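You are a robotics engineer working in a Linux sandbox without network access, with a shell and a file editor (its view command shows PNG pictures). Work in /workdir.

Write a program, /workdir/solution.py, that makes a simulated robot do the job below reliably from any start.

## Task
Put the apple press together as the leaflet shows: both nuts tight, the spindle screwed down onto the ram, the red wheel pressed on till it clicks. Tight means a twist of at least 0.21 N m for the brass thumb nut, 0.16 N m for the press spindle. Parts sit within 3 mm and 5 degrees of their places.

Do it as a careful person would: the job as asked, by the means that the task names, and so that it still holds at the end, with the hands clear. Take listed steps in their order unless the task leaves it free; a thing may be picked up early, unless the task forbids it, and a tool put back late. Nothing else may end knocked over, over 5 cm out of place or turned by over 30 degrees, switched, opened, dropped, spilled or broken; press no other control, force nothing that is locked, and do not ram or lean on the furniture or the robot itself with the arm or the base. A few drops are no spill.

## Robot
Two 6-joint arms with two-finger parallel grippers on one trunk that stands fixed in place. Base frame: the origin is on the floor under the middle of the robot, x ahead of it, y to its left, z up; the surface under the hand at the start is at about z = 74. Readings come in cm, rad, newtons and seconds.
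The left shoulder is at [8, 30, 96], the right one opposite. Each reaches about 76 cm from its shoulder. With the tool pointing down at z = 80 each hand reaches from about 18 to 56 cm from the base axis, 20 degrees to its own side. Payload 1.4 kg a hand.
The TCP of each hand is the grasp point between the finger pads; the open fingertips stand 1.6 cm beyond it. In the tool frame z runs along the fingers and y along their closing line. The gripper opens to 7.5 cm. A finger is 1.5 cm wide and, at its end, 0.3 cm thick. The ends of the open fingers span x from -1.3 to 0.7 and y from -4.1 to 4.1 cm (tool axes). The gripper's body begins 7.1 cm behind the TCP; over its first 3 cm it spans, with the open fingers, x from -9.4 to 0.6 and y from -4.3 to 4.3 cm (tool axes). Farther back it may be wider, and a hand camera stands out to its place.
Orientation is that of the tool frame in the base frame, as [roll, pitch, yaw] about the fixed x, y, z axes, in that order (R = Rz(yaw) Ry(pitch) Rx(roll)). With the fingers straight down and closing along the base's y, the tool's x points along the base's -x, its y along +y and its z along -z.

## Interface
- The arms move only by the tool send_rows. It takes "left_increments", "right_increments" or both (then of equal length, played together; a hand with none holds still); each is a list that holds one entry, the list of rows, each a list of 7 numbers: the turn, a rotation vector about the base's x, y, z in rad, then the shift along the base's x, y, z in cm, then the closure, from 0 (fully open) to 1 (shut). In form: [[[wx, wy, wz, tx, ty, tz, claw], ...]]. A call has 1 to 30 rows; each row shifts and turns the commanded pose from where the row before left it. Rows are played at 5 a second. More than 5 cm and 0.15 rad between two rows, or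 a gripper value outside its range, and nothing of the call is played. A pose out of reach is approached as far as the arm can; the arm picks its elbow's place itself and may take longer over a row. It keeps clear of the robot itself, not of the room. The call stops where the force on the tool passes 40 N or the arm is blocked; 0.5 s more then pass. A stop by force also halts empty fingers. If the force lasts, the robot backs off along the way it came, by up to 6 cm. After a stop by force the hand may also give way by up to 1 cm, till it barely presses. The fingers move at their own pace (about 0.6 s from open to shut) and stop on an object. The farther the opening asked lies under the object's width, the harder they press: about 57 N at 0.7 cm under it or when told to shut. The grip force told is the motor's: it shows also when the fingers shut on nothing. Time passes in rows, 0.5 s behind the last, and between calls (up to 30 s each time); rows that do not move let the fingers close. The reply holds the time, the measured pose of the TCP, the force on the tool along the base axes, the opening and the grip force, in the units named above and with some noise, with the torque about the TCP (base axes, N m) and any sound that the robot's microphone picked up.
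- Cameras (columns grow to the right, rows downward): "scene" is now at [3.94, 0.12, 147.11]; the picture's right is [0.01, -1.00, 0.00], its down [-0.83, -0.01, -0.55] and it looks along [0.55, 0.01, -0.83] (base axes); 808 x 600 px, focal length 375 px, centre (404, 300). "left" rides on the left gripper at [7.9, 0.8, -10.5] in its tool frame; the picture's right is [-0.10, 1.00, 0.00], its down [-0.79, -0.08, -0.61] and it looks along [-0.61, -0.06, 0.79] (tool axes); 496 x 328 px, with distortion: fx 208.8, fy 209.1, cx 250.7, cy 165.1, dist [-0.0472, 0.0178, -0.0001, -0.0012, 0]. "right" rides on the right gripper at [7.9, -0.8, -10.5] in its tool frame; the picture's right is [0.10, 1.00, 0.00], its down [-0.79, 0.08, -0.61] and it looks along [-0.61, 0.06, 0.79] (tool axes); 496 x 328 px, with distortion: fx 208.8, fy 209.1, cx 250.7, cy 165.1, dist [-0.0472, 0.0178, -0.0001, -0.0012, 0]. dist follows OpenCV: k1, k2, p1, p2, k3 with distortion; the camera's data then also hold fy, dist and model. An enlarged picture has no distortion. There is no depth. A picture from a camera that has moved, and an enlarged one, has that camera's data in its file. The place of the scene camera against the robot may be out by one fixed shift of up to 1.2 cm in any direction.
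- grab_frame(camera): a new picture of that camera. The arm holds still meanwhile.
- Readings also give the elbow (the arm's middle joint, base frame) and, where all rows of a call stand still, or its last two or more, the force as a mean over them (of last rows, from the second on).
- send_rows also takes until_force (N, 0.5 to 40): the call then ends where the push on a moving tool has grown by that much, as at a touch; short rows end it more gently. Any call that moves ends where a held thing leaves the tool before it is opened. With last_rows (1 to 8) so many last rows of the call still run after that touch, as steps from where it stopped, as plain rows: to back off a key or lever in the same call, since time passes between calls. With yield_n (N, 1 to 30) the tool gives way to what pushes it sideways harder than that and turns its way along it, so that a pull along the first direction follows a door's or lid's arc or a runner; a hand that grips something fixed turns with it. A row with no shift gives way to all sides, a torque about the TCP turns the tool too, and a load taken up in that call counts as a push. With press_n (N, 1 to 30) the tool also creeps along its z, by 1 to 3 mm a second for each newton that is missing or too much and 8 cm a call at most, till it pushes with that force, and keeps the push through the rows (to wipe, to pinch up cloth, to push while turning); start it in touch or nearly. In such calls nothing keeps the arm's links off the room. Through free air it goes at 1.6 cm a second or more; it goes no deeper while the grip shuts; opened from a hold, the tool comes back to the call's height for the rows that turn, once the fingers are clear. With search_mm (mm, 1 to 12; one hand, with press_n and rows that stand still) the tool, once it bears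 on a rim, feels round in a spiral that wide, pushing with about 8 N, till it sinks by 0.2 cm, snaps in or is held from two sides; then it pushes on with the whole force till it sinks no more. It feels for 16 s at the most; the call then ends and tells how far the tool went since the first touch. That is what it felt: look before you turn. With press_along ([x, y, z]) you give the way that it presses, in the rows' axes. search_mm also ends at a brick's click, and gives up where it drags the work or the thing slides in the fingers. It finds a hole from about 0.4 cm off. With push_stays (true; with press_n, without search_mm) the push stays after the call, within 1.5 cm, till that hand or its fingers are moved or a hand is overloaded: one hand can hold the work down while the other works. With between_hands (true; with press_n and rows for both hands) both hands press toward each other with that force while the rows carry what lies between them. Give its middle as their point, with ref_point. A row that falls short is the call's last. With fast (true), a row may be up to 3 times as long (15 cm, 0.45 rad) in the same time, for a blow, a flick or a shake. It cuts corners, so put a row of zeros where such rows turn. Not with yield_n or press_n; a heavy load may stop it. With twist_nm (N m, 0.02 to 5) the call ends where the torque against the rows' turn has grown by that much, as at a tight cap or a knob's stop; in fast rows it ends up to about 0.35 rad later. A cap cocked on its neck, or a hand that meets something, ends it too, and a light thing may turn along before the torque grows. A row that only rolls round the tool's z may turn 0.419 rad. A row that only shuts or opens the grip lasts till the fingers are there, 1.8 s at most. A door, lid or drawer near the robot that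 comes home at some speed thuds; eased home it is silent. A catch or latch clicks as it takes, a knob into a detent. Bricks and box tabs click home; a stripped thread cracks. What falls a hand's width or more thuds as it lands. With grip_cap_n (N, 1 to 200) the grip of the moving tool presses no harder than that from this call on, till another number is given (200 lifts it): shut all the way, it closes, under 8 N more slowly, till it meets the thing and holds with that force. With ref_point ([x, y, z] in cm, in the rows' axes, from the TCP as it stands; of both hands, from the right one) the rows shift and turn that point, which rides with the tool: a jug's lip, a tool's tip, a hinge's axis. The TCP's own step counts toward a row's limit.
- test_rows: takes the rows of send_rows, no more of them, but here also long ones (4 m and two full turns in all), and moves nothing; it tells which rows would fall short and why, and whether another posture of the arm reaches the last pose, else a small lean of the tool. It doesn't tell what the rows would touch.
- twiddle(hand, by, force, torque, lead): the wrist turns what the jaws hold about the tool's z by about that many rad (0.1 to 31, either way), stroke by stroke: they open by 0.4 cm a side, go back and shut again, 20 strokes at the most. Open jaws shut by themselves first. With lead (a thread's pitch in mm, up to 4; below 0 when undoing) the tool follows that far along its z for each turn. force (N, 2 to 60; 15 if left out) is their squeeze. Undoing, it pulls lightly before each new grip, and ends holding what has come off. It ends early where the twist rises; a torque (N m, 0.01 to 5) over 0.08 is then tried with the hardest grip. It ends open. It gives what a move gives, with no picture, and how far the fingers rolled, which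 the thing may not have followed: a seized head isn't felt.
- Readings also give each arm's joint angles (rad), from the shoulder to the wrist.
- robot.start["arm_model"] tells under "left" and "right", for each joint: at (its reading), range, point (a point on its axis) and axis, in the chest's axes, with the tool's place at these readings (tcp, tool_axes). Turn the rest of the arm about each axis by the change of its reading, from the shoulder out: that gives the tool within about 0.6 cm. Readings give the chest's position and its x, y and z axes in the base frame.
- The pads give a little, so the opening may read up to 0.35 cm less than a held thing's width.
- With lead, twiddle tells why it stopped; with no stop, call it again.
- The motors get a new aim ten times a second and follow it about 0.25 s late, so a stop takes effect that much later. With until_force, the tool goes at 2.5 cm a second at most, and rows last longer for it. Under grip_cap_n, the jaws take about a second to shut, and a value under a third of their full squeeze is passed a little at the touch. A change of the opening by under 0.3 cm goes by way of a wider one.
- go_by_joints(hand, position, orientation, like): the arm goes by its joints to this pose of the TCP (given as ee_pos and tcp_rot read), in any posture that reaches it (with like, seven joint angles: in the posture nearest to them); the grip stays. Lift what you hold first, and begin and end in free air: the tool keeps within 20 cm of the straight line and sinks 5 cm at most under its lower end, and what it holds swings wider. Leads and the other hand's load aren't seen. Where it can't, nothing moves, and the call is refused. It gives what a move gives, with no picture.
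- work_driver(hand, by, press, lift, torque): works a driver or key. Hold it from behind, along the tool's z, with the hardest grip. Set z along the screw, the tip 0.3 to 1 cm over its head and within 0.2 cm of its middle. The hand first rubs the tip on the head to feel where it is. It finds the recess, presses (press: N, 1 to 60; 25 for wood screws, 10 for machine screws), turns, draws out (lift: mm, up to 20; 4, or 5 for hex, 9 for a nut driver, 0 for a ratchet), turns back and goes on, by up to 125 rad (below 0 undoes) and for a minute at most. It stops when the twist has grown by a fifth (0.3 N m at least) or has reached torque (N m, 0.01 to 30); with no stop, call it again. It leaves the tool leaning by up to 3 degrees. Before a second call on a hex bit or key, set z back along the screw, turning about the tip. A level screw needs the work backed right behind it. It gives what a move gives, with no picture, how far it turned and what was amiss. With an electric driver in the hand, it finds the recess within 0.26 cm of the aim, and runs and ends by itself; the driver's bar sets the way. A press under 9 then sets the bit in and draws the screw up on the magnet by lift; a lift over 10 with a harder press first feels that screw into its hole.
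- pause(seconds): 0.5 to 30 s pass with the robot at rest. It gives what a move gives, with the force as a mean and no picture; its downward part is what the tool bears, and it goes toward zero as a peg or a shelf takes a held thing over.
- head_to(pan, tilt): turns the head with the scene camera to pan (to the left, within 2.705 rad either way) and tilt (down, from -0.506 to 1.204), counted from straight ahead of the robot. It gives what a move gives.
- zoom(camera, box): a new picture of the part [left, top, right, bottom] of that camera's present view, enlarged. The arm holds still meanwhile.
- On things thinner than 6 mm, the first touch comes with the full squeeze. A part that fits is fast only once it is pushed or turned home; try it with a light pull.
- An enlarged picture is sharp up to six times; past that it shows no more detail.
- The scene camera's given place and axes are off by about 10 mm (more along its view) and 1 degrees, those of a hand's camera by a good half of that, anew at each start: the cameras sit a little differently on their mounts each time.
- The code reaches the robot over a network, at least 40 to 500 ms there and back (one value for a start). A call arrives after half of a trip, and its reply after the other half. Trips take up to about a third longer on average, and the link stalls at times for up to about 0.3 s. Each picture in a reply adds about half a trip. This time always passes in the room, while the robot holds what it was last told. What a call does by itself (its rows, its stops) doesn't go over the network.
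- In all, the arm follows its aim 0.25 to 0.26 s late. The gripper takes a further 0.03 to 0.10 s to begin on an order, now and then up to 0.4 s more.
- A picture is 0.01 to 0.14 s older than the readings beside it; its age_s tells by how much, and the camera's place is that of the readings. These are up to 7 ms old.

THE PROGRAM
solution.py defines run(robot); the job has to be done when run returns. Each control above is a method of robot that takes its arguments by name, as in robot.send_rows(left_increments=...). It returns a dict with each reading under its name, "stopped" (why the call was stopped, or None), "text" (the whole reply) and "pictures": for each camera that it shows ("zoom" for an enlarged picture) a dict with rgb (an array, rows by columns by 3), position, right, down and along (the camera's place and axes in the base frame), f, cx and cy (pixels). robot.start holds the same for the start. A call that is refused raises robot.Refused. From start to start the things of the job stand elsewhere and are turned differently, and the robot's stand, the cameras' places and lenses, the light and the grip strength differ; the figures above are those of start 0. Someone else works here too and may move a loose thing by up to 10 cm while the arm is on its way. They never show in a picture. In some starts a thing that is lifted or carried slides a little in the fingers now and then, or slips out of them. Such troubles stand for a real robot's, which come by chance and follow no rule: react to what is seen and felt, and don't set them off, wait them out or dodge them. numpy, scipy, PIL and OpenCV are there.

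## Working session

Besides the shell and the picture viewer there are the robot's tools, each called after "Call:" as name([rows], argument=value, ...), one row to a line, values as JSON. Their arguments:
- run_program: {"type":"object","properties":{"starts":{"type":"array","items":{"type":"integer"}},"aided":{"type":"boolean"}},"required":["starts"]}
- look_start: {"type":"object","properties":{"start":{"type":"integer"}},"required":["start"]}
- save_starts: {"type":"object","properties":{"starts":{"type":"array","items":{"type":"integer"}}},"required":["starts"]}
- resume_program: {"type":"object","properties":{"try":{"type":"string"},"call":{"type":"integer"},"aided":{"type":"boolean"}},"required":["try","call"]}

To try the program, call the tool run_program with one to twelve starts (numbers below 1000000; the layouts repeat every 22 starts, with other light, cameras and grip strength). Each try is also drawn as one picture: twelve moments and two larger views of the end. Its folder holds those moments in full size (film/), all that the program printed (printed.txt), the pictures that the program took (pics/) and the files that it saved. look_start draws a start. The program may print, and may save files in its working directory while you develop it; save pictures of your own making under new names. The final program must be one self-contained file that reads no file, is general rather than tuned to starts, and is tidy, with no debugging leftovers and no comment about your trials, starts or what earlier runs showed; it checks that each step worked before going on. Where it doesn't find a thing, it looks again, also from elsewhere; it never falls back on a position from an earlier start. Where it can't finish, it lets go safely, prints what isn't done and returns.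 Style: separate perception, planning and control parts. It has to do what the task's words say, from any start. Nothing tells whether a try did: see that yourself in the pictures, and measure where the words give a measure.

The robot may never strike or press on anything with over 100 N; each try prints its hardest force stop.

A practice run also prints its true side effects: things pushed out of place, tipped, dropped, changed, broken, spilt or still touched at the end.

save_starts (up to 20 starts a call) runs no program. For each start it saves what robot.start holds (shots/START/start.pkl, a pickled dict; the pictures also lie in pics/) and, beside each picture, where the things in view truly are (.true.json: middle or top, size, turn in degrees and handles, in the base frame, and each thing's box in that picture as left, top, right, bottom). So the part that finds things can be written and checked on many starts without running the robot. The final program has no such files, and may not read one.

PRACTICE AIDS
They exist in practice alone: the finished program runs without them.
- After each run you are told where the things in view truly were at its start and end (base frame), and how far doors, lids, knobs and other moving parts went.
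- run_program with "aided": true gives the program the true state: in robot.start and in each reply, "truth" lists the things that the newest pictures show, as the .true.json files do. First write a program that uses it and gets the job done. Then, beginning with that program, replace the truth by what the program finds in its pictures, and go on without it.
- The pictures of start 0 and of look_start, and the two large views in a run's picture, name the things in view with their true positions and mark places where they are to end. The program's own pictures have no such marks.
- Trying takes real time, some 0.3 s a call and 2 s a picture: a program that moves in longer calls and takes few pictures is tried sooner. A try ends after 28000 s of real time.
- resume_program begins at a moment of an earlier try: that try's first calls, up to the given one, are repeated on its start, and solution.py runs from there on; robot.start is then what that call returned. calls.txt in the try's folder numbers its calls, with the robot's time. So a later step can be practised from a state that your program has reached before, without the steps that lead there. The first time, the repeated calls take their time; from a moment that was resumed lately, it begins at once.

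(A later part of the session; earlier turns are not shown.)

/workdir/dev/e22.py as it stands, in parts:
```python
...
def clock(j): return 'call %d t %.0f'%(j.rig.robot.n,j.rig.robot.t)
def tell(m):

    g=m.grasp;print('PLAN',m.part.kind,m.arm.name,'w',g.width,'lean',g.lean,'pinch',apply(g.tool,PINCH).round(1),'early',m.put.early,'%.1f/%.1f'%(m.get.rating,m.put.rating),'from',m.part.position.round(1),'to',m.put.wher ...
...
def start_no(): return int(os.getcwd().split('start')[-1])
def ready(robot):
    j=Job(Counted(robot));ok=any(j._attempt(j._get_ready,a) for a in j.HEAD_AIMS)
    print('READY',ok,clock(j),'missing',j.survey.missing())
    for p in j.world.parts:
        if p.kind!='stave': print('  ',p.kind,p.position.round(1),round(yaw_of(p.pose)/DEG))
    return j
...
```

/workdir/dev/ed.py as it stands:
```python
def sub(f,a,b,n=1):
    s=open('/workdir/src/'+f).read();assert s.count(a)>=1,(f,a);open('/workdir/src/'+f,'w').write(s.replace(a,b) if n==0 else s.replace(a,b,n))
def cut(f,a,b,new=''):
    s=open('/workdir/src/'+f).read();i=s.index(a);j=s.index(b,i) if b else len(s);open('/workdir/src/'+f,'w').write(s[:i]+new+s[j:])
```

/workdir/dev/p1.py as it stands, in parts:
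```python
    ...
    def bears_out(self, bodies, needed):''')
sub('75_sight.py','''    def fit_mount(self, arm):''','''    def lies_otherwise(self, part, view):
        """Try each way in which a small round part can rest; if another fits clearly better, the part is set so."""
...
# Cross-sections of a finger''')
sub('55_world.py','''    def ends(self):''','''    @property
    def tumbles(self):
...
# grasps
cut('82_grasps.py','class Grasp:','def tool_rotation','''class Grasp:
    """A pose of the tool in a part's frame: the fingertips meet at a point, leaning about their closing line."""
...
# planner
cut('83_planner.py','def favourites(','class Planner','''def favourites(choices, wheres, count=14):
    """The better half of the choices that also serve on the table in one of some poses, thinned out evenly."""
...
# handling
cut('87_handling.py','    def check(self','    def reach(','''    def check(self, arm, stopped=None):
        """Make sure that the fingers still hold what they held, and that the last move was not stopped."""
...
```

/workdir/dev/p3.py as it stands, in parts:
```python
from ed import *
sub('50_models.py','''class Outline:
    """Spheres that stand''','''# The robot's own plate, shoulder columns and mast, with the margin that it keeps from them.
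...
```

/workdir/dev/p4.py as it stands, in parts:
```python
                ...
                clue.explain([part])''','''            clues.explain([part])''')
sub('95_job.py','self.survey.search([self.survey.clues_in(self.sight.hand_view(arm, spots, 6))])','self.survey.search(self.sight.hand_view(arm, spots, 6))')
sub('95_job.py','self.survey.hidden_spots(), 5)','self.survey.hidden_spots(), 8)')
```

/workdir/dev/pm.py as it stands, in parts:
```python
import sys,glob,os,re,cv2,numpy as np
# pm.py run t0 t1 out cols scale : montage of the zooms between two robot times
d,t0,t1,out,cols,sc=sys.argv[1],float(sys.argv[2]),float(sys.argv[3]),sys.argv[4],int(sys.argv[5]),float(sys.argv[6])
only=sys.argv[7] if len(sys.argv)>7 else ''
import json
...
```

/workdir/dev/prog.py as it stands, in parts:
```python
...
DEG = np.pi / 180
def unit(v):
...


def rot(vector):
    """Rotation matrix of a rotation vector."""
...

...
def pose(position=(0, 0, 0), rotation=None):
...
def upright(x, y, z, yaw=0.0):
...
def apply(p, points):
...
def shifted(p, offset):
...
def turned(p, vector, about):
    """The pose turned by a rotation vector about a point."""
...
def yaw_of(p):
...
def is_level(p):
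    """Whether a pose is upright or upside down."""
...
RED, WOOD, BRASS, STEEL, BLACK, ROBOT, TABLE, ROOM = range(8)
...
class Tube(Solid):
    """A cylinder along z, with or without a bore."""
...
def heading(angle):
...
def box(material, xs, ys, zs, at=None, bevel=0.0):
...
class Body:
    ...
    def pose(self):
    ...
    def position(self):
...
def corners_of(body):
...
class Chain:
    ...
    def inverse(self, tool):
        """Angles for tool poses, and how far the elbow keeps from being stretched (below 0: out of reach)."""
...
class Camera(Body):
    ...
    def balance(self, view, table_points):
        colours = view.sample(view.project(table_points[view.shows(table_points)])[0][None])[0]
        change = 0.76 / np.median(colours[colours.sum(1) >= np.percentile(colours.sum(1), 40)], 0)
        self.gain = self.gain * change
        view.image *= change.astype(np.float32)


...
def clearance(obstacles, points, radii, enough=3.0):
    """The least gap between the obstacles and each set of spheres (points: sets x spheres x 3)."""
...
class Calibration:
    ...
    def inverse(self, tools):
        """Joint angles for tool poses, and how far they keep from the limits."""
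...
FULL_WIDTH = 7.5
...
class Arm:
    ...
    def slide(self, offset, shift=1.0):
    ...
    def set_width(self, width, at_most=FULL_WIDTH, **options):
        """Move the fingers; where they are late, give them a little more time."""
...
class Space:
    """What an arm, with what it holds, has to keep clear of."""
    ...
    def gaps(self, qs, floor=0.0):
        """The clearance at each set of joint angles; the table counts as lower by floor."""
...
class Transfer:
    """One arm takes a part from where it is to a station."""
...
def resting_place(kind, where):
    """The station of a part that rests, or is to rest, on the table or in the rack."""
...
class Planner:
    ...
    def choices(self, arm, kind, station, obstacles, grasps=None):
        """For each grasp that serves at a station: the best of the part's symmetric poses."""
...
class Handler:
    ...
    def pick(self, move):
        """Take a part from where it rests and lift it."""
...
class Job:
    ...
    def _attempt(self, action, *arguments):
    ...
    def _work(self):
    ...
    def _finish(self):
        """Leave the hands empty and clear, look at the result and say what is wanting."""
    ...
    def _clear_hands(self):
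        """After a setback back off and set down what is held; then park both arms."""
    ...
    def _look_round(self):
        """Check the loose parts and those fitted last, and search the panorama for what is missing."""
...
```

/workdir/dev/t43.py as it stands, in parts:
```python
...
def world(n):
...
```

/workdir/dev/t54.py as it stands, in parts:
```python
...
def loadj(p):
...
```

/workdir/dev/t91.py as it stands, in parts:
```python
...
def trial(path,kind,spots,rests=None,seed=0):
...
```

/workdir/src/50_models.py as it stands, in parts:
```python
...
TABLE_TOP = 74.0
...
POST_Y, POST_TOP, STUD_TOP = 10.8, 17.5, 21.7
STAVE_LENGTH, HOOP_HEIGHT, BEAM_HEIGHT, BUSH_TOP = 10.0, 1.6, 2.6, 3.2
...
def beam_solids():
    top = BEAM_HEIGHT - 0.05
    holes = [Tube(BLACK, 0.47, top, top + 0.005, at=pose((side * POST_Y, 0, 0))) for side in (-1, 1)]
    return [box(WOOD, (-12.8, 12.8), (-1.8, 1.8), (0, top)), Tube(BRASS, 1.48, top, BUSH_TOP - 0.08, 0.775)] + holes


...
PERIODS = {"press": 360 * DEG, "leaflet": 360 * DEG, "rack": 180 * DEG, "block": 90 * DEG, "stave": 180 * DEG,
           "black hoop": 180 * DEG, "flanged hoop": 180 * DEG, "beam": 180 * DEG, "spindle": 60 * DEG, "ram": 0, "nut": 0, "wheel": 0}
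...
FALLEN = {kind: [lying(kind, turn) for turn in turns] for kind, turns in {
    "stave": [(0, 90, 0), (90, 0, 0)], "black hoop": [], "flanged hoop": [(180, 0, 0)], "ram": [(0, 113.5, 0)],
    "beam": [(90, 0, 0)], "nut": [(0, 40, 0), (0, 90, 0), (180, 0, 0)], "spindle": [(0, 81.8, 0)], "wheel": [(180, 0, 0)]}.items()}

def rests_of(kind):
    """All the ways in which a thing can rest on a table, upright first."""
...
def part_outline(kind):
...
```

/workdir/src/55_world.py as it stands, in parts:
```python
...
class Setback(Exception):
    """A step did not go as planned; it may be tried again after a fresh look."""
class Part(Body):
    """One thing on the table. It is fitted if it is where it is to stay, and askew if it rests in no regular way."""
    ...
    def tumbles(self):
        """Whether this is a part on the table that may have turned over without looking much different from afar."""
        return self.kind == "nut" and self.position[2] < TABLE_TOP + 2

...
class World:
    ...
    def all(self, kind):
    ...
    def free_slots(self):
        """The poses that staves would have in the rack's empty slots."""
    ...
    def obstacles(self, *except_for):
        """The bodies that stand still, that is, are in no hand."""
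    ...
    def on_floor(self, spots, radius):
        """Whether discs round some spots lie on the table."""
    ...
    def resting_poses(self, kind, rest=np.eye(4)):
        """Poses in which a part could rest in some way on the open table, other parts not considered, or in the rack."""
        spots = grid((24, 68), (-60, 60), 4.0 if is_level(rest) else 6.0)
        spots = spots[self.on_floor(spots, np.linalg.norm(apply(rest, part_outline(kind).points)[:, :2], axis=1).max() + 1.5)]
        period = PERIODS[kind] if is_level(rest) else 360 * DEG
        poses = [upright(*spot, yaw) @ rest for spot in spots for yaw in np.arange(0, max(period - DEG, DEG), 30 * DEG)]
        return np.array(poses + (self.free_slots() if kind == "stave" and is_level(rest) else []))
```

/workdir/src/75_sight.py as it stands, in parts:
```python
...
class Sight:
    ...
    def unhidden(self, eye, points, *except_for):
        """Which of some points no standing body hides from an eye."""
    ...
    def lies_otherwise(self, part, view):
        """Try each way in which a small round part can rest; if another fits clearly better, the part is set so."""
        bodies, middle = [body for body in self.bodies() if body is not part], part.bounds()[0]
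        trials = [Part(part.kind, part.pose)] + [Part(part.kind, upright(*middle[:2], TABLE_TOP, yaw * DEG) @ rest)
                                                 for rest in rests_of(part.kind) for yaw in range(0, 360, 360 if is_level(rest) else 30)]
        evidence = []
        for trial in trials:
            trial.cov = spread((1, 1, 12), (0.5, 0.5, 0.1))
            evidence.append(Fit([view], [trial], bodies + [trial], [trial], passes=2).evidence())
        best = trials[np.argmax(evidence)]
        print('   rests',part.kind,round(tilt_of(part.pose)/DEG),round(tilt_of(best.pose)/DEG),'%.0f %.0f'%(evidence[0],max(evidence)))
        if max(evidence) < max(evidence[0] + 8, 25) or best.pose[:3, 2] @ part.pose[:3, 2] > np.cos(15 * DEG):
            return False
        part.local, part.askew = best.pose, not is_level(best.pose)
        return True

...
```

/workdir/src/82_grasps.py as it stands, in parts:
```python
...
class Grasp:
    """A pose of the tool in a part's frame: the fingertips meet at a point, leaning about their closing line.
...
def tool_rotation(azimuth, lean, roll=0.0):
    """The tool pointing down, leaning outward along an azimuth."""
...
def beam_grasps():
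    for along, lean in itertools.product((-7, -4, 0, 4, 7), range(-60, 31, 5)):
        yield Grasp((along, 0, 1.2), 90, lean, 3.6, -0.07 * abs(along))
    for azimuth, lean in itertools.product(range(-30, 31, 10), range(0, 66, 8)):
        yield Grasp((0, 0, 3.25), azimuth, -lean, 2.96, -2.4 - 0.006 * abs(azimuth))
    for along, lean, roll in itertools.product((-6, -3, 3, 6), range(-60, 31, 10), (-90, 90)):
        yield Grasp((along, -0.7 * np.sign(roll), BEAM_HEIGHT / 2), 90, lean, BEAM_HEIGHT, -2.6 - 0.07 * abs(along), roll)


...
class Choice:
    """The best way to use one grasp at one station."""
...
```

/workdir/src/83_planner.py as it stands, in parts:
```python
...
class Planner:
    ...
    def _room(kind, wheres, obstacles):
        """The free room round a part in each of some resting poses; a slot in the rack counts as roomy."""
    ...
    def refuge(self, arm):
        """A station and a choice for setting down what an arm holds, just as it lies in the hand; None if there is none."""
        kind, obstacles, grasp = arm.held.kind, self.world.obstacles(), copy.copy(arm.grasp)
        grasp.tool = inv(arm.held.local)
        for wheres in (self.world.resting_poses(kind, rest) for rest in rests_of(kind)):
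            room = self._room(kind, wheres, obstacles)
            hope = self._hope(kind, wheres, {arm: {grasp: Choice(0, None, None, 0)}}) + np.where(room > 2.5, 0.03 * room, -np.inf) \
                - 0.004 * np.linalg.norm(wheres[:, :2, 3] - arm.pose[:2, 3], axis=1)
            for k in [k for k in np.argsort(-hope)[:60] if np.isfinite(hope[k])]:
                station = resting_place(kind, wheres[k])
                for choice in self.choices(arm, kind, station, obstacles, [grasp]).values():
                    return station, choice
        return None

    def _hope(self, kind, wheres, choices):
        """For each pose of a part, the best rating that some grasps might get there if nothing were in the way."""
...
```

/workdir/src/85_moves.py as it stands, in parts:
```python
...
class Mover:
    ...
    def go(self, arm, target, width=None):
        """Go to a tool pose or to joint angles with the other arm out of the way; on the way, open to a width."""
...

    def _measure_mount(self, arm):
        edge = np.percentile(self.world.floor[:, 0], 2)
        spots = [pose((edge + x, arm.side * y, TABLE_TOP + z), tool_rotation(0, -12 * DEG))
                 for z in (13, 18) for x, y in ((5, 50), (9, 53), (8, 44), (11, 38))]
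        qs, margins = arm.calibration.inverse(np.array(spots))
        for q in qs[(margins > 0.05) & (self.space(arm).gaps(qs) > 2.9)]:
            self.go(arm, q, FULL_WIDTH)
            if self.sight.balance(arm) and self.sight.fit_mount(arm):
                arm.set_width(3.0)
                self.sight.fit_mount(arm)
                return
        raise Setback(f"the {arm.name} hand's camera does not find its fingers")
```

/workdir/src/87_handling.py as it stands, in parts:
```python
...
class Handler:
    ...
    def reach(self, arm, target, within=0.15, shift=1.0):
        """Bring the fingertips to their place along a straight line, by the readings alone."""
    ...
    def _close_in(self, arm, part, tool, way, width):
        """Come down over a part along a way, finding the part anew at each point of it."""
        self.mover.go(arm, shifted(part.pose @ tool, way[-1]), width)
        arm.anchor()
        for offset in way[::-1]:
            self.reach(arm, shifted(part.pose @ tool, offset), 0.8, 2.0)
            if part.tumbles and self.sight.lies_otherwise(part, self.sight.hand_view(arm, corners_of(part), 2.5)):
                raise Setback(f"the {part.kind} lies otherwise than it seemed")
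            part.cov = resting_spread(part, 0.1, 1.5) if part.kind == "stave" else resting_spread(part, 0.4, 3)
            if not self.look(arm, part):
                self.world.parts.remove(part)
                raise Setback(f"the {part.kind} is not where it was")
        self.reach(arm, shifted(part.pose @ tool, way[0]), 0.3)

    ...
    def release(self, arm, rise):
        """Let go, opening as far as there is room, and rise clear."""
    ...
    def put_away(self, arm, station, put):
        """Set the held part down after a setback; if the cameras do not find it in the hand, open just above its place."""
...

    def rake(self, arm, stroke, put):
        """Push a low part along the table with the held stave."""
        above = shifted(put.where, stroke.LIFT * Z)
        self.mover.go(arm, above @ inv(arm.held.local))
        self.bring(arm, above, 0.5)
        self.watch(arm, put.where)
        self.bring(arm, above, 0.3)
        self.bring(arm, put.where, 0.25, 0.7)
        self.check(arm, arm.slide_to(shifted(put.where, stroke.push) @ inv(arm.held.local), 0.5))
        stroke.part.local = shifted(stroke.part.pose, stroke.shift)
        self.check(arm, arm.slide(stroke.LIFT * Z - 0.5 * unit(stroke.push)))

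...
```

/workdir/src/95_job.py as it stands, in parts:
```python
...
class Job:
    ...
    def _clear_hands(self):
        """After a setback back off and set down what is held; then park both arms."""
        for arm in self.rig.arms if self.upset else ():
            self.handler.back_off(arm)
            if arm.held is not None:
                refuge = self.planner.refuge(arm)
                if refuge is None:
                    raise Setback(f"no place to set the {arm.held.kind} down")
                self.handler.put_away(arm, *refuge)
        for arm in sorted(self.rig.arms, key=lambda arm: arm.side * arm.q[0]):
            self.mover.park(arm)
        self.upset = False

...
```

```bash
cd /workdir/dev; python3 - <<'E'
from ed import *
# beam lying otherwise
sub('50_models.py','''    holes = [Tube(BLACK, 0.47, top, top + 0.005, at=pose((side * POST_Y, 0, 0))) for side in (-1, 1)]
    return [box(WOOD, (-12.8, 12.8), (-1.8, 1.8), (0, top)), Tube(BRASS, 1.48, top, BUSH_TOP - 0.08, 0.775)] + holes''',
'''    holes = [Tube(BLACK, 0.47, z, z + 0.005, at=pose((side * POST_Y, 0, 0))) for side in (-1, 1) for z in (-0.005, top)]
    return [box(WOOD, (-12.8, 12.8), (-1.8, 1.8), (0, top)), Tube(BRASS, 1.48, top, BUSH_TOP - 0.08, 0.775),
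            Tube(BLACK, 0.775, -0.005, 0), *holes]''')
sub('50_models.py','''    "beam": [(90, 0, 0)], "nut": [(0, 40, 0), (0, 90, 0), (180, 0, 0)], "spindle": [(0, 81.8, 0)], "wheel": [(180, 0, 0)]}.items()}''',
'''    "beam": [(90, 0, 0), (180, 0, 0), (0, 90, 0)], "nut": [(0, 40, 0), (0, 90, 0), (180, 0, 0)],
    "spindle": [(0, 81.8, 0)], "wheel": [(180, 0, 0)]}.items()}''')
sub('55_world.py','''        return self.kind == "nut" and self.position[2] < TABLE_TOP + 2''','''        return self.kind in ("nut", "beam") and corners_of(self)[:, 2].min() < TABLE_TOP + 1''')
sub('87_handling.py','if part.tumbles and self.sight.lies_otherwise(','if part.kind == "nut" and part.tumbles and self.sight.lies_otherwise(')
sub('75_sight.py','''        """Try each way in which a small round part can rest; if another fits clearly better, the part is set so."""''','''        """Try each way in which a nut or the beam can rest; if another fits clearly better, the part is set so."""''')
sub('75_sight.py','''        trials = [Part(part.kind, part.pose)] + [Part(part.kind, upright(*middle[:2], TABLE_TOP, yaw * DEG) @ rest)
                                                 for rest in rests_of(part.kind) for yaw in range(0, 360, 360 if is_level(rest) else 30)]
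''','''        trials = [Part(part.kind, part.pose)]
        for rest in rests_of(part.kind):
            yaws = [yaw_of(part.pose), yaw_of(part.pose) + np.pi] if PERIODS[part.kind] \\
                else np.arange(0, 360, 360 if is_level(rest) else 30) * DEG
            trials += [Part(part.kind, upright(*middle[:2], TABLE_TOP, yaw) @ rest) for yaw in yaws]
''')
sub('82_grasps.py','''    for along, lean, roll in itertools''','''    for along, lean in itertools.product((-7, 0, 7), range(120, 211, 10)):
        yield Grasp((along, 0, 1.2), 90, lean, 3.6, -0.6)
    for along, lean, roll in itertools''')
# resting poses by the real outline
sub('55_world.py','''        spots = spots[self.on_floor(spots, np.linalg.norm(apply(rest, part_outline(kind).points)[:, :2], axis=1).max() + 1.5)]
        period = PERIODS[kind] if is_level(rest) else 360 * DEG
        poses = [upright(*spot, yaw) @ rest for spot in spots for yaw in np.arange(0, max(period - DEG, DEG), 30 * DEG)]
        return np.array(poses + (self.free_slots() if kind == "stave" and is_level(rest) else []))''',
'''        period = PERIODS[kind] if is_level(rest) else 360 * DEG
        outline = apply(rest, part_outline(kind).points)
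        radius, ends = np.linalg.norm(outline[:, :2], axis=1).max(), np.zeros((1, 3))
        if kind == "beam" and radius > 10:
            radius, ends = 2.0, np.outer((-1, 0, 1), radius * X)
        poses = [upright(*spot, yaw) @ rest for yaw in np.arange(0, max(period - DEG, DEG), 30 * DEG) for spot in spots[
            np.all([self.on_floor(spots + end, radius + 1.5) for end in ends @ rot(Z * yaw).T], 0)]]
        return np.array(poses + (self.free_slots() if kind == "stave" and is_level(rest) else []))''')
# refuge with less room as a last resort
sub('83_planner.py','''        for wheres in (self.world.resting_poses(kind, rest) for rest in rests_of(kind)):
            room = self._room(kind, wheres, obstacles)
            hope = self._hope(kind, wheres, {arm: {grasp: Choice(0, None, None, 0)}}) + np.where(room > 2.5, 0.03 * room, -np.inf) \\''',
'''        for needed, rest in itertools.product((2.5, 0.8), rests_of(kind)):
            wheres = self.world.resting_poses(kind, rest)
            room = self._room(kind, wheres, obstacles)
            hope = self._hope(kind, wheres, {arm: {grasp: Choice(0, None, None, 0)}}) + np.where(room > needed, 0.03 * room, -np.inf) \\''')
sub('87_handling.py','''    def rake(self, arm, stroke, put):''','''    def let_down(self, arm):
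        """With no way to set the held part down properly: bring it low over the nearest bare spot, as it hangs, and let go."""
        part, space = arm.held, self.mover.space(arm)
        height = -(space.outline.points @ arm.pose[2, :3] - space.outline.radii).min() + 0.6
        spots = self.world.floor[self.world.on_floor(self.world.floor, 5)][::3]
        tools = np.array([turned(pose(spot + height * Z, arm.pose[:3, :3]), Z * turn * DEG, spot)
                          for spot in spots for turn in range(-90, 91, 45)])
        qs, margins = arm.calibration.inverse(tools)
        tools = tools[margins > 0.05][space.gaps(qs[margins > 0.05], 1) > 1.2] if np.any(margins > 0.05) else []
        if not len(tools):
            raise Setback(f"no place to set the {part.kind} down")
        tool = tools[np.linalg.norm(tools[:, :3, 3] - arm.pose[:3, 3], axis=1).argmin()]
        self.mover.go(arm, shifted(tool, 3 * Z))
        self.reach(arm, tool, 0.3, 0.7)
        self.release(arm, 5)
        self.world.parts.remove(part)

    def rake(self, arm, stroke, put):''')
sub('95_job.py','''                if refuge is None:
                    raise Setback(f"no place to set the {arm.held.kind} down")
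                self.handler.put_away(arm, *refuge)''','''                if refuge is None:
                    self.handler.let_down(arm)
                else:
                    self.handler.put_away(arm, *refuge)''')
# calibration spots
cut('85_moves.py','''        edge = np.percentile(''','''            self.go(arm, q, FULL_WIDTH)
            if self.sight.balance''','''        tools = np.array([pose((x, arm.side * y, TABLE_TOP + z), tool_rotation(0, lean * DEG))
                          for x, y, z, lean in itertools.product((30, 36, 42), (52, 45, 38), (13, 18), (-12, 0, 12))])
        qs, margins = arm.calibration.inverse(tools)
        usable = np.flatnonzero((margins > 0.08) & (self.space(arm).gaps(qs) > 2.9))
        for q in qs[sorted(usable, key=lambda k: -self._backdrop(arm, tools[k]))[:6]]:
''')
sub('85_moves.py','''    def _measure_mount(self, arm):
''','''    def _backdrop(self, arm, tool):
        """What share of the open fingers the hand camera would see against the bare table."""
        eye = apply(tool, arm.camera.local[:3, 3])
        rays = unit(apply(tool, [(0.8, y, z) for y in (-5.5, -3, 3, 5.5) for z in (3, 1.5, 0, -2, -4)]) - eye)
        points = eye + rays * (TABLE_TOP - eye[2]) / np.minimum(rays[:, 2:], -0.1)
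        return np.mean(self.world.on_floor(points, 1.5) & self.sight.unhidden(eye, points))

    def _measure_mount(self, arm):
''')
E
cd ..; python3 build.py; cd dev; cat > t93.py <<'E'
from t91 import *
for d in ('067_start38/end.pkl','067_start34/end.pkl','063_start33/s01.pkl','056_start27/s01.pkl'):
    j=loadj(d)
    for arm in j.rig.arms:
        arm.held=None
        tools = np.array([pose((x, arm.side * y, TABLE_TOP + z), tool_rotation(0, lean * DEG)) for x, y, z, lean in itertools.product((30, 36, 42), (52, 45, 38), (13, 18), (-12, 0, 12))])
        qs, margins = arm.calibration.inverse(tools)
        usable = np.flatnonzero((margins > 0.08) & (Space(arm,j.world.obstacles(),7.5).gaps(qs) > 2.9))
        print(d,arm.name,len(usable),[(tools[k][:3,3].tolist(),round(np.arcsin(tools[k][0,2])/DEG),j.mover._backdrop(arm,tools[k])) for k in sorted(usable, key=lambda k: -j.mover._backdrop(arm, tools[k]))[:3]])
Setback.__init__=Exception.__init__
rng=np.random.default_rng(3)
spots=[(round(rng.uniform(-20,8)),round(rng.uniform(-32,15)),int(rng.uniform(0,360))) for _ in range(24)]
trial('063_start29/s17.pkl','beam',spots,[FALLEN['beam'][1]])
E
timeout 120 python3 t93.py
```

```text
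067_start38/end.pkl left 49 [([36.0, 45.0, 87.0], 0, np.float64(0.9)), ([42.0, 52.0, 87.0], 0, np.float64(0.9)), ([42.0, 45.0, 87.0], -12, np.float64(0.9))]
067_start38/end.pkl right 50 [([36.0, -52.0, 92.0], 0, np.float64(1.0)), ([36.0, -45.0, 87.0], 0, np.float64(1.0)), ([36.0, -45.0, 92.0], -12, np.float64(1.0))]
067_start34/end.pkl left 41 [([36.0, 52.0, 87.0], -12, np.float64(0.95)), ([36.0, 52.0, 87.0], 0, np.float64(0.95)), ([42.0, 52.0, 87.0], 0, np.float64(0.95))]
067_start34/end.pkl right 51 [([30.0, -52.0, 87.0], -12, np.float64(1.0)), ([30.0, -45.0, 87.0], -12, np.float64(1.0)), ([36.0, -52.0, 87.0], 0, np.float64(1.0))]
063_start33/s01.pkl left 38 [([42.0, 52.0, 92.0], 12, np.float64(0.95)), ([42.0, 45.0, 92.0], 12, np.float64(0.95)), ([42.0, 52.0, 87.0], 0, np.float64(0.9))]
063_start33/s01.pkl right 49 [([42.0, -45.0, 87.0], -12, np.float64(1.0)), ([36.0, -45.0, 87.0], 12, np.float64(0.95)), ([42.0, -45.0, 87.0], 0, np.float64(0.95))]
056_start27/s01.pkl left 42 [([36.0, 38.0, 87.0], 0, np.float64(1.0)), ([42.0, 38.0, 87.0], 0, np.float64(1.0)), ([36.0, 38.0, 87.0], -12, np.float64(0.95))]
056_start27/s01.pkl right 48 [([30.0, -45.0, 87.0], -12, np.float64(0.9)), ([30.0, -45.0, 87.0], 0, np.float64(0.9)), ([36.0, -45.0, 87.0], -12, np.float64(0.9))]
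beam (-18, -21, 288) OK ['r:3.6 lean 190 r-1.7>[35.  5.]t89', 'l:3.6 lean -55 r-0.3>seat'] 4s
beam (-4, -28, 155) OK ['r:3.6 lean 130 r-1.6>[ 37. -19.]t89', 'r:3.6 lean -60 r-0.4>seat'] 4s
beam (-1, -18, 0) OK ['r:3.6 lean 140 r-1.8>[ 35. -11.]t89', 'r:3.6 lean -60 r-0.5>seat'] 4s
beam (2, -31, 254) OK ['r:3.6 lean 130 r-1.7>[ 37. -19.]t89', 'r:3.6 lean -60 r-0.4>seat'] 4s
beam (-12, 3, 259) OK ['l:3.6 lean 180 r-1.6>[ 36. -16.]t89', 'r:3.6 lean -60 r-0.4>seat'] 4s
beam (-16, 1, 105) OK ['r:3.6 lean 190 r-1.6>[35.  5.]t89', 'l:3.6 lean -55 r-0.3>seat'] 4s
beam (-15, 3, 270) OK ['l:3.6 lean 180 r-1.6>[ 36. -16.]t89', 'r:3.6 lean -60 r-0.4>seat'] 4s
coverage 7 7
```

```bash
cd /workdir/dev; cat > t94.py <<'E'
from t91 import *
ims=[]
for d in ('067_start38/end.pkl','067_start34/end.pkl','056_start24/s01.pkl','056_start27/s01.pkl'):
    j=loadj(d);F=j.world.floor;print(np.percentile(F[:,0],[0,2,10]))
    im=np.zeros((75,152),np.uint8);im[(85-F[:,0]).astype(int),(75-F[:,1]).astype(int)]=255;ims.append(cv2.resize(im,None,fx=3,fy=3,interpolation=0))
cv2.imwrite('/tmp/a.png',np.vstack([np.hstack(ims[:2]),np.hstack(ims[2:])]))
j=loadj('067_start38/end.pkl');arm=j.rig.right;arm.held=None
for x,y in ((43,50),(47,53),(46,44),(49,38)):
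    T=pose((x,-y,87),tool_rotation(0,-12*DEG));q,m=arm.calibration.inverse(T);print(m,Space(arm,j.world.obstacles(),7.5).gaps(q[None]))
E
python3 t94.py
```

```text
[37. 38. 42.]
[27. 28. 32.]
[33. 34. 38.]
[23. 24. 29.]
0.0644335583686031 [3.]
-0.2915743244207659 [3.]
0.0017490210279540452 [3.]
-0.2424646377095825 [0.07]
```

View /tmp/a.png

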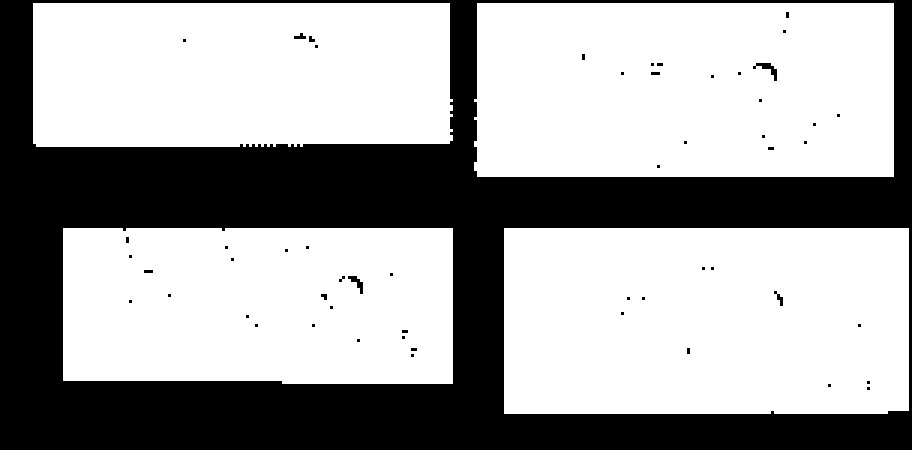

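```bash
cd /workdir/dev; cat > e35.py <<'E'
from e22 import *
def topple(j,kind,angles,rise):
    part=j.world.one(kind);src=resting_place(kind,part.pose);best=None
    for arm in j.rig.arms:
        gs=[g for g in GRASPS[kind] if -35<=g.lean<=0 and g.merit>-0.5]
        for g,c in j.planner.choices(arm,kind,src,j.world.obstacles(part),gs).items():
            m=Transfer(arm,part,g,src,c,src,c)
            if best is None or m.rating>best.rating: best=m
    tell(best);arm=best.arm;j.handler.pick(best)
    sp=j.mover.space(arm);F=j.world.floor;F=F[j.world.on_floor(F,11)][::23];F=F[F[:,0]<58]
    for angle in angles:
        axes=[s*part.pose[:3,0] for s in (1,-1)] if kind=='beam' else [heading(a*DEG) for a in range(0,360,90)]
        Ts=[]
        for ax in axes:
            R=rot(ax*angle*DEG)@arm.pose[:3,:3];h=-(sp.outline.points@R[2]-sp.outline.radii).min()+rise
            Ts+=[turned(pose(f+h*Z,R),Z*t*DEG,f) for f in F for t in range(0,360,45)]
        Ts=np.array(Ts);q,mg=arm.calibration.inverse(Ts);Ts,q=Ts[mg>0.1],q[mg>0.1]
        if not len(q): continue
        ok=sp.gaps(q,3)>2.5;Ts=Ts[ok]
        if len(Ts):
            P=(Ts@part.local)[:,:3,3].copy();P[:,2]=75
            room=clearance(j.world.obstacles(),P[:,None],0,16);T=Ts[np.argmax(room-0.05*np.abs(P[:,1]))];break
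    print('topple',kind,angle,T[:3,3])
    j.mover.go(arm,T)
    if kind=='spindle': j.handler.let_down(arm)
    else: arm.held=None;j.world.parts.remove(part);arm.set_width(7.5);arm.slide(6*Z)
    j.upset=True;j._clear_hands();j._look_round()
def run(robot):
    j=ready(robot)
    j.seats=[s for s in j.seats if s.kind in('ram','beam','spindle')]
    j.at_hand=set(j.world.parts);j.clearings=99
    def scr(seat): seat.tight=True
    Job._screw=lambda self,seat:scr(seat)
    try:
        for kind,a,r in (('beam',(170,150,130,110,90,65) if start_no()==34 else (75,65,55),2),('ram',(75,65,55),1),('spindle',(35,),3)):
            if not j._attempt(topple,j,kind,a,r): j._attempt(j._clear_hands)
        j.upset=True;j._work();j._finish()
    except Exception: print(traceback.format_exc())
    print('END',clock(j));pickle.dump(j,open('end.pkl','wb'))
E
```

```text
(no output)
```

Call:
run_program(starts=[38,34])

```text
start 38: the program ran to its end; ended at 1377 s after 595 calls; force stops 0; side effects: press ram on the floor; picture: runs/068_start38/film.png
truly, at the start (base frame, cm): oak stave middle [44.3, 28.3, 79.6], turned -90.0 degrees; oak stave middle [44.3, 24.1, 79.6], turned -90.0 degrees; oak stave middle [44.3, 19.9, 79.6], turned -90.0 degrees; oak stave middle [44.3, 15.7, 79.6], turned -90.0 degrees; oak stave middle [49.5, 28.3, 79.6], turned -90.0 degrees; oak stave middle [49.5, 24.1, 79.6], turned -90.0 degrees; oak stave middle [49.5, 19.9, 79.6], turned -90.0 degrees; oak stave middle [49.5, 15.7, 79.6], turned -90.0 degrees; oak stave middle [54.7, 28.3, 79.6], turned -90.0 degrees; oak stave middle [54.7, 24.1, 79.6], turned -90.0 degrees; oak stave middle [54.7, 19.9, 79.6], turned -90.0 degrees; oak stave middle [54.7, 15.7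, 79.6], turned -90.0 degrees; black hoop middle [69.1, 18.0, 74.8], turned 127.0 degrees; flanged hoop middle [69.4, -25.3, 74.8], turned -17.0 degrees; pressing ram middle [46.9, -2.5, 78.9], turned -174.0 degrees; cross beam middle [42.6, -31.0, 75.6], turned -87.0 degrees
truly, at the end (base frame, cm): oak stave middle [44.3, 28.3, 79.6], turned -90.0 degrees; oak stave middle [44.3, 24.1, 79.6], turned -90.0 degrees; oak stave middle [44.3, 19.9, 79.6], turned -90.0 degrees; oak stave middle [44.3, 15.7, 79.6], turned -90.0 degrees; oak stave middle [49.5, 28.3, 79.6], turned -90.0 degrees; oak stave middle [49.5, 24.1, 79.6], turned -90.0 degrees; oak stave middle [49.5, 19.9, 79.6], turned -90.0 degrees; oak stave middle [49.5, 15.7, 79.6], turned -90.0 degrees; oak stave middle [54.7, 28.3, 79.6], turned -90.0 degrees; oak stave middle [54.7, 24.1, 79.6], turned -90.0 degrees; oak stave middle [54.7, 19.9, 79.6], turned -90.0 degrees; oak stave middle [54.7, 15.7, 79.6], turned -90.0 degrees; black hoop middle [69.1, 18.0, 74.8], turned 127.0 degrees; flanged hoop middle [69.4, -25.3, 74.8], turned -17.0 degrees; pressing ram middle [72.9, 84.9, 3.1], turned -123.0 degrees; cross beam middle [53.0, -67.9, 75.8], turned -95.0 degrees

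start 34: the program ran to its end; ended at 566 s after 330 calls; force stops 0; side effects: none; picture: runs/068_start34/film.png
truly, at the start (base frame, cm): oak stave middle [34.3, 33.3, 79.6], turned -90.0 degrees; oak stave middle [34.3, 29.1, 79.6], turned -90.0 degrees; oak stave middle [34.3, 24.9, 79.6], turned -90.0 degrees; oak stave middle [34.3, 20.7, 79.6], turned -90.0 degrees; oak stave middle [39.5, 33.3, 79.6], turned -90.0 degrees; oak stave middle [39.5, 29.1, 79.6], turned -90.0 degrees; oak stave middle [39.5, 24.9, 79.6], turned -90.0 degrees; oak stave middle [39.5, 20.7, 79.6], turned -90.0 degrees; oak stave middle [44.7, 33.3, 79.6], turned -90.0 degrees; oak stave middle [44.7, 29.1, 79.6], turned -90.0 degrees; oak stave middle [44.7, 24.9, 79.6], turned -90.0 degrees; oak stave middle [44.7, 20.7, 79.6], turned -90.0 degrees; black hoop middle [36.8, 4.9, 74.8], turned -42.0 degrees; flanged hoop middle [60.1, -26.0, 74.8], turned -173.0 degrees; pressing ram middle [43.5, -21.0, 78.9], turned -90.0 degrees; cross beam middle [33.1, -30.5, 75.6], turned -80.0 degrees
truly, at the end (base frame, cm): oak stave middle [34.3, 33.3, 79.6], turned -90.0 degrees; oak stave middle [34.3, 29.1, 79.6], turned -90.0 degrees; oak stave middle [34.3, 24.9, 79.6], turned -90.0 degrees; oak stave middle [34.3, 20.7, 79.6], turned -90.0 degrees; oak stave middle [39.5, 33.3, 79.6], turned -90.0 degrees; oak stave middle [39.5, 29.1, 79.6], turned -90.0 degrees; oak stave middle [39.5, 24.9, 79.6], turned -90.0 degrees; oak stave middle [39.5, 20.7, 79.6], turned -90.0 degrees; oak stave middle [44.7, 33.3, 79.6], turned -90.0 degrees; oak stave middle [44.7, 29.1, 79.6], turned -90.0 degrees; oak stave middle [44.7, 24.9, 79.6], turned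 -90.0 degrees; oak stave middle [44.7, 20.7, 79.6], turned -90.0 degrees; black hoop middle [36.8, 4.9, 74.8], turned -42.0 degrees; flanged hoop middle [60.1, -26.0, 74.8], turned -173.0 degrees; pressing ram middle [51.9, -0.2, 84.9], turned 113.0 degrees; cross beam middle [51.9, 0.1, 92.5], turned 90.0 degrees
```

```bash
cd /workdir; for s in 34 38; do grep "STEP\|PLAN\|SETBACK\|topple\|search\|rests\|closed\|INSPECT\|READY\|balance\|END\|Not done\|assembled\|heard" runs/068_start$s/log.txt | sed 's/array//; s/np.float32//; s/pinch.*early [0-9.]*//' | cut -c1-150 | head -75; echo ======; done
```

```text
   balance right 1149 [1.13 1.08 1.16]
   balance left 846 [1.06 1.05 1.12]
READY True call 38 t 82 missing []
PLAN beam right w 3.6 lean 0  -0.2/-0.2 from [ 32.7 -31.3  74. ] to [ 32.7 -31.3  74. ] table
   closed 3.56 3.6
topple beam 65 [ 38.   -59.    78.55]
   rests beam 0 180 7 360
  search beam (([ 39.8, -57.9,  77. ]), 180, (1.4537928), False)
PLAN ram right w 2.96 lean -1  -0.0/-0.0 from [ 43.2 -21.8  74. ] to [ 43.2 -21.8  74. ] table
   closed 2.9 2.96
topple ram 75 [ 57.   -55.    82.04]
  search ram (([ 55.9, -58.4,  79. ]), 113, (1.8162302), False)
PLAN spindle right w 3.18 lean -13  -0.0/-0.0 from [ 40.3 -12.1  74. ] to [ 40.3 -12.1  74. ] table
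   closed 2.74 3.18
topple spindle 35 [ 39.   -23.    84.68]
  search spindle (([ 33. , -22.4,  74.5]), 82, (1.7648628), False)
== STEP 1 ram call 110 t 214 real 17:34:53
PLAN ram right w 2.96 lean -76  -0.3/-0.0 from [ 55.9 -58.4  79. ] to [51.7 -0.8 80. ] seat
   closed 2.92 2.96
   INSPECT ram [ 0.23 -0.63 -0.  ] [-0.04 -0.16  0.08]
== STEP 2 beam call 153 t 291 real 17:36:11
PLAN beam right w 3.6 lean 140  -0.2/-0.2 from [ 39.8 -57.9  77. ] to [ 29.2 -49.3  86.8] table
   closed 3.56 3.6
   INSPECT beam [-0.07  0.04  0.05] [-0.27  0.42  0.14]
   INSPECT beam [-0.05  0.05  0.04] [-0.27  0.41  0.13]
== STEP 3 beam call 189 t 343 real 17:37:27
PLAN beam right w 3.6 lean -55  -0.1/-0.2 from [ 28.9 -48.8  87.1] to [51.6 -0.8 91.5] seat
   closed 3.58 3.6
   INSPECT beam [-0.16  0.1  -0.13] [0.06 0.06 0.04]
== STEP 4 spindle call 258 t 466 real 17:40:44
PLAN spindle right w 3.18 lean -96  -0.1/-0.0 from [ 33.  -22.4  74.5] to [51.7 -0.7 89.9] seat
   closed 3.11 3.18
!! SETBACK ('the spindle is not where it was put',) ['co', '_carry_out', 'place', '_inspect']
== STEP 5 spindle call 315 t 551 real 17:43:06
  search spindle (([51.7, -0.7, 89.9]), 3, np.float64(1.4420289855072463), np.False_)
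The press is assembled.
END call 330 t 562
======
   balance right 1565 [0.99 0.96 0.96]
   balance left 1206 [0.92 0.91 0.91]
READY True call 35 t 70 missing []
PLAN beam right w 3.6 lean 0  -0.3/-0.3 from [ 42.3 -31.4  74. ] to [ 42.3 -31.4  74. ] table
   closed 3.57 3.6
topple beam 75 [ 49.   -64.    78.98]
   rests beam 90 90 337 337
  search beam (([ 51.3, -68.2,  75.8]), 90, (1.4345833), False)
  search ram (([48.6,  5.8, 74. ]), 0, (1.9588234), False)
PLAN ram left w 2.96 lean -13  -0.0/-0.0 from [48.6  5.8 74. ] to [48.6  5.8 74. ] table
   closed 2.88 2.96
topple ram 75 [57.   49.   83.79]
   ## ['heard: thud']
  search ram None
PLAN spindle right w 3.18 lean -4  -0.0/-0.0 from [ 51.4 -28.9  74. ] to [ 51.4 -28.9  74. ] table
   closed 2.73 3.18
topple spindle 35 [48.   1.  84.8]
  search ram None
  search spindle (([53.8,  0.8, 74.5]), 82, (1.6718292), False)
== STEP 1 ram call 106 t 217 real 17:35:03
  search ram None
  search ram None
  search ram None
  search ram None
  search ram None
  search ram None
  search ram None
  search ram None
  search ram None
!! SETBACK ('no ram is to be found',) ['_attempt', 'step', '_step', '_move_toward']
== STEP 2 ram call 146 t 318 real 17:36:31
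  search ram None
  search ram None
  search ram None
  search ram None
  search ram None
  search ram None
  search ram None
  search ram None
  search ram None
!! SETBACK ('no ram is to be found',) ['_attempt', 'step', '_step', '_move_toward']
== STEP 3 ram call 186 t 414 real 17:38:23
  search ram None
  search ram None
  search ram None
  search ram None
  search ram None
  search ram None
  search ram None
  search ram None
  search ram None
!! SETBACK ('no ram is to be found',) ['_attempt', 'step', '_step', '_move_toward']
== STEP 4 ram call 226 t 509 real 17:40:14
  search ram None
  search ram None
  search ram None
  search ram None
  search ram None
  search ram None
  search ram None
  search ram None
  search ram None
!! SETBACK ('no ram is to be found',) ['_attempt', 'step', '_step', '_move_toward']
== STEP 5 ram call 266 t 604 real 17:42:15
  search ram None
  search ram None
  search ram None
  search ram None
  search ram None
  search ram None
  search ram None
  search ram None
  search ram None
!! SETBACK ('no ram is to be found',) ['_attempt', 'step', '_step', '_move_toward']
== STEP 6 ram call 306 t 700 real 17:44:20
======
```

View /workdir/runs/068_start34/film.png

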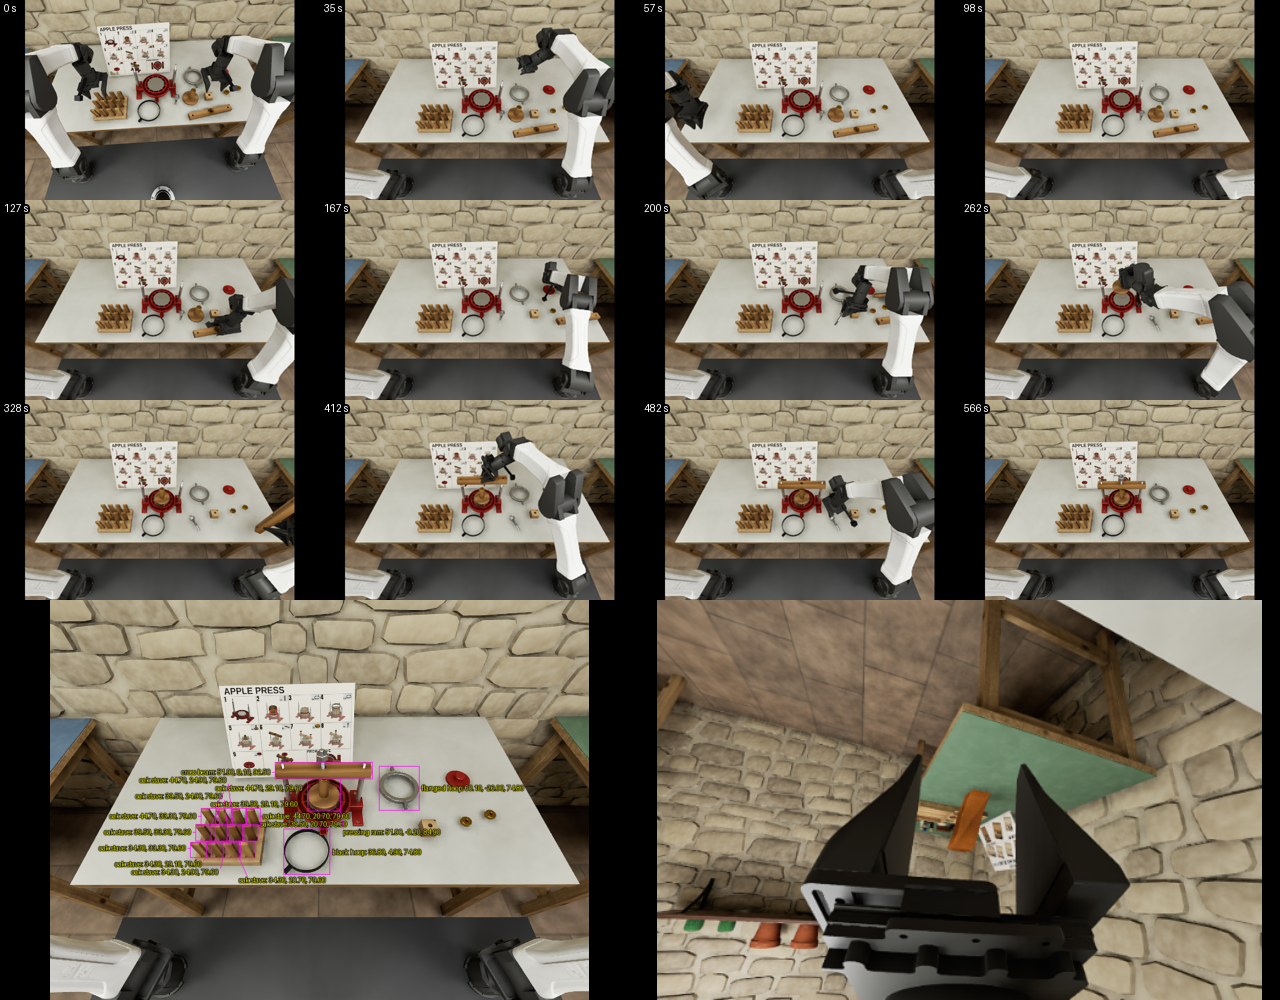

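```bash
cd /workdir; python3 dev/pm.py 068_start34 140 150 /tmp/b.png 4 0.8;  python3 dev/pm.py 068_start34 296 400 /tmp/a.png 6 0.5; python3 -c "
import cv2,numpy as np
a=cv2.imread('/tmp/a.png');b=cv2.imread('/tmp/b.png');w=max(a.shape[1],b.shape[1])
cv2.imwrite('/tmp/a.png',np.vstack([np.pad(i,((0,0),(0,w-i.shape[1]),(0,0))) for i in (b,a)]))"
```

```text
7
32
```

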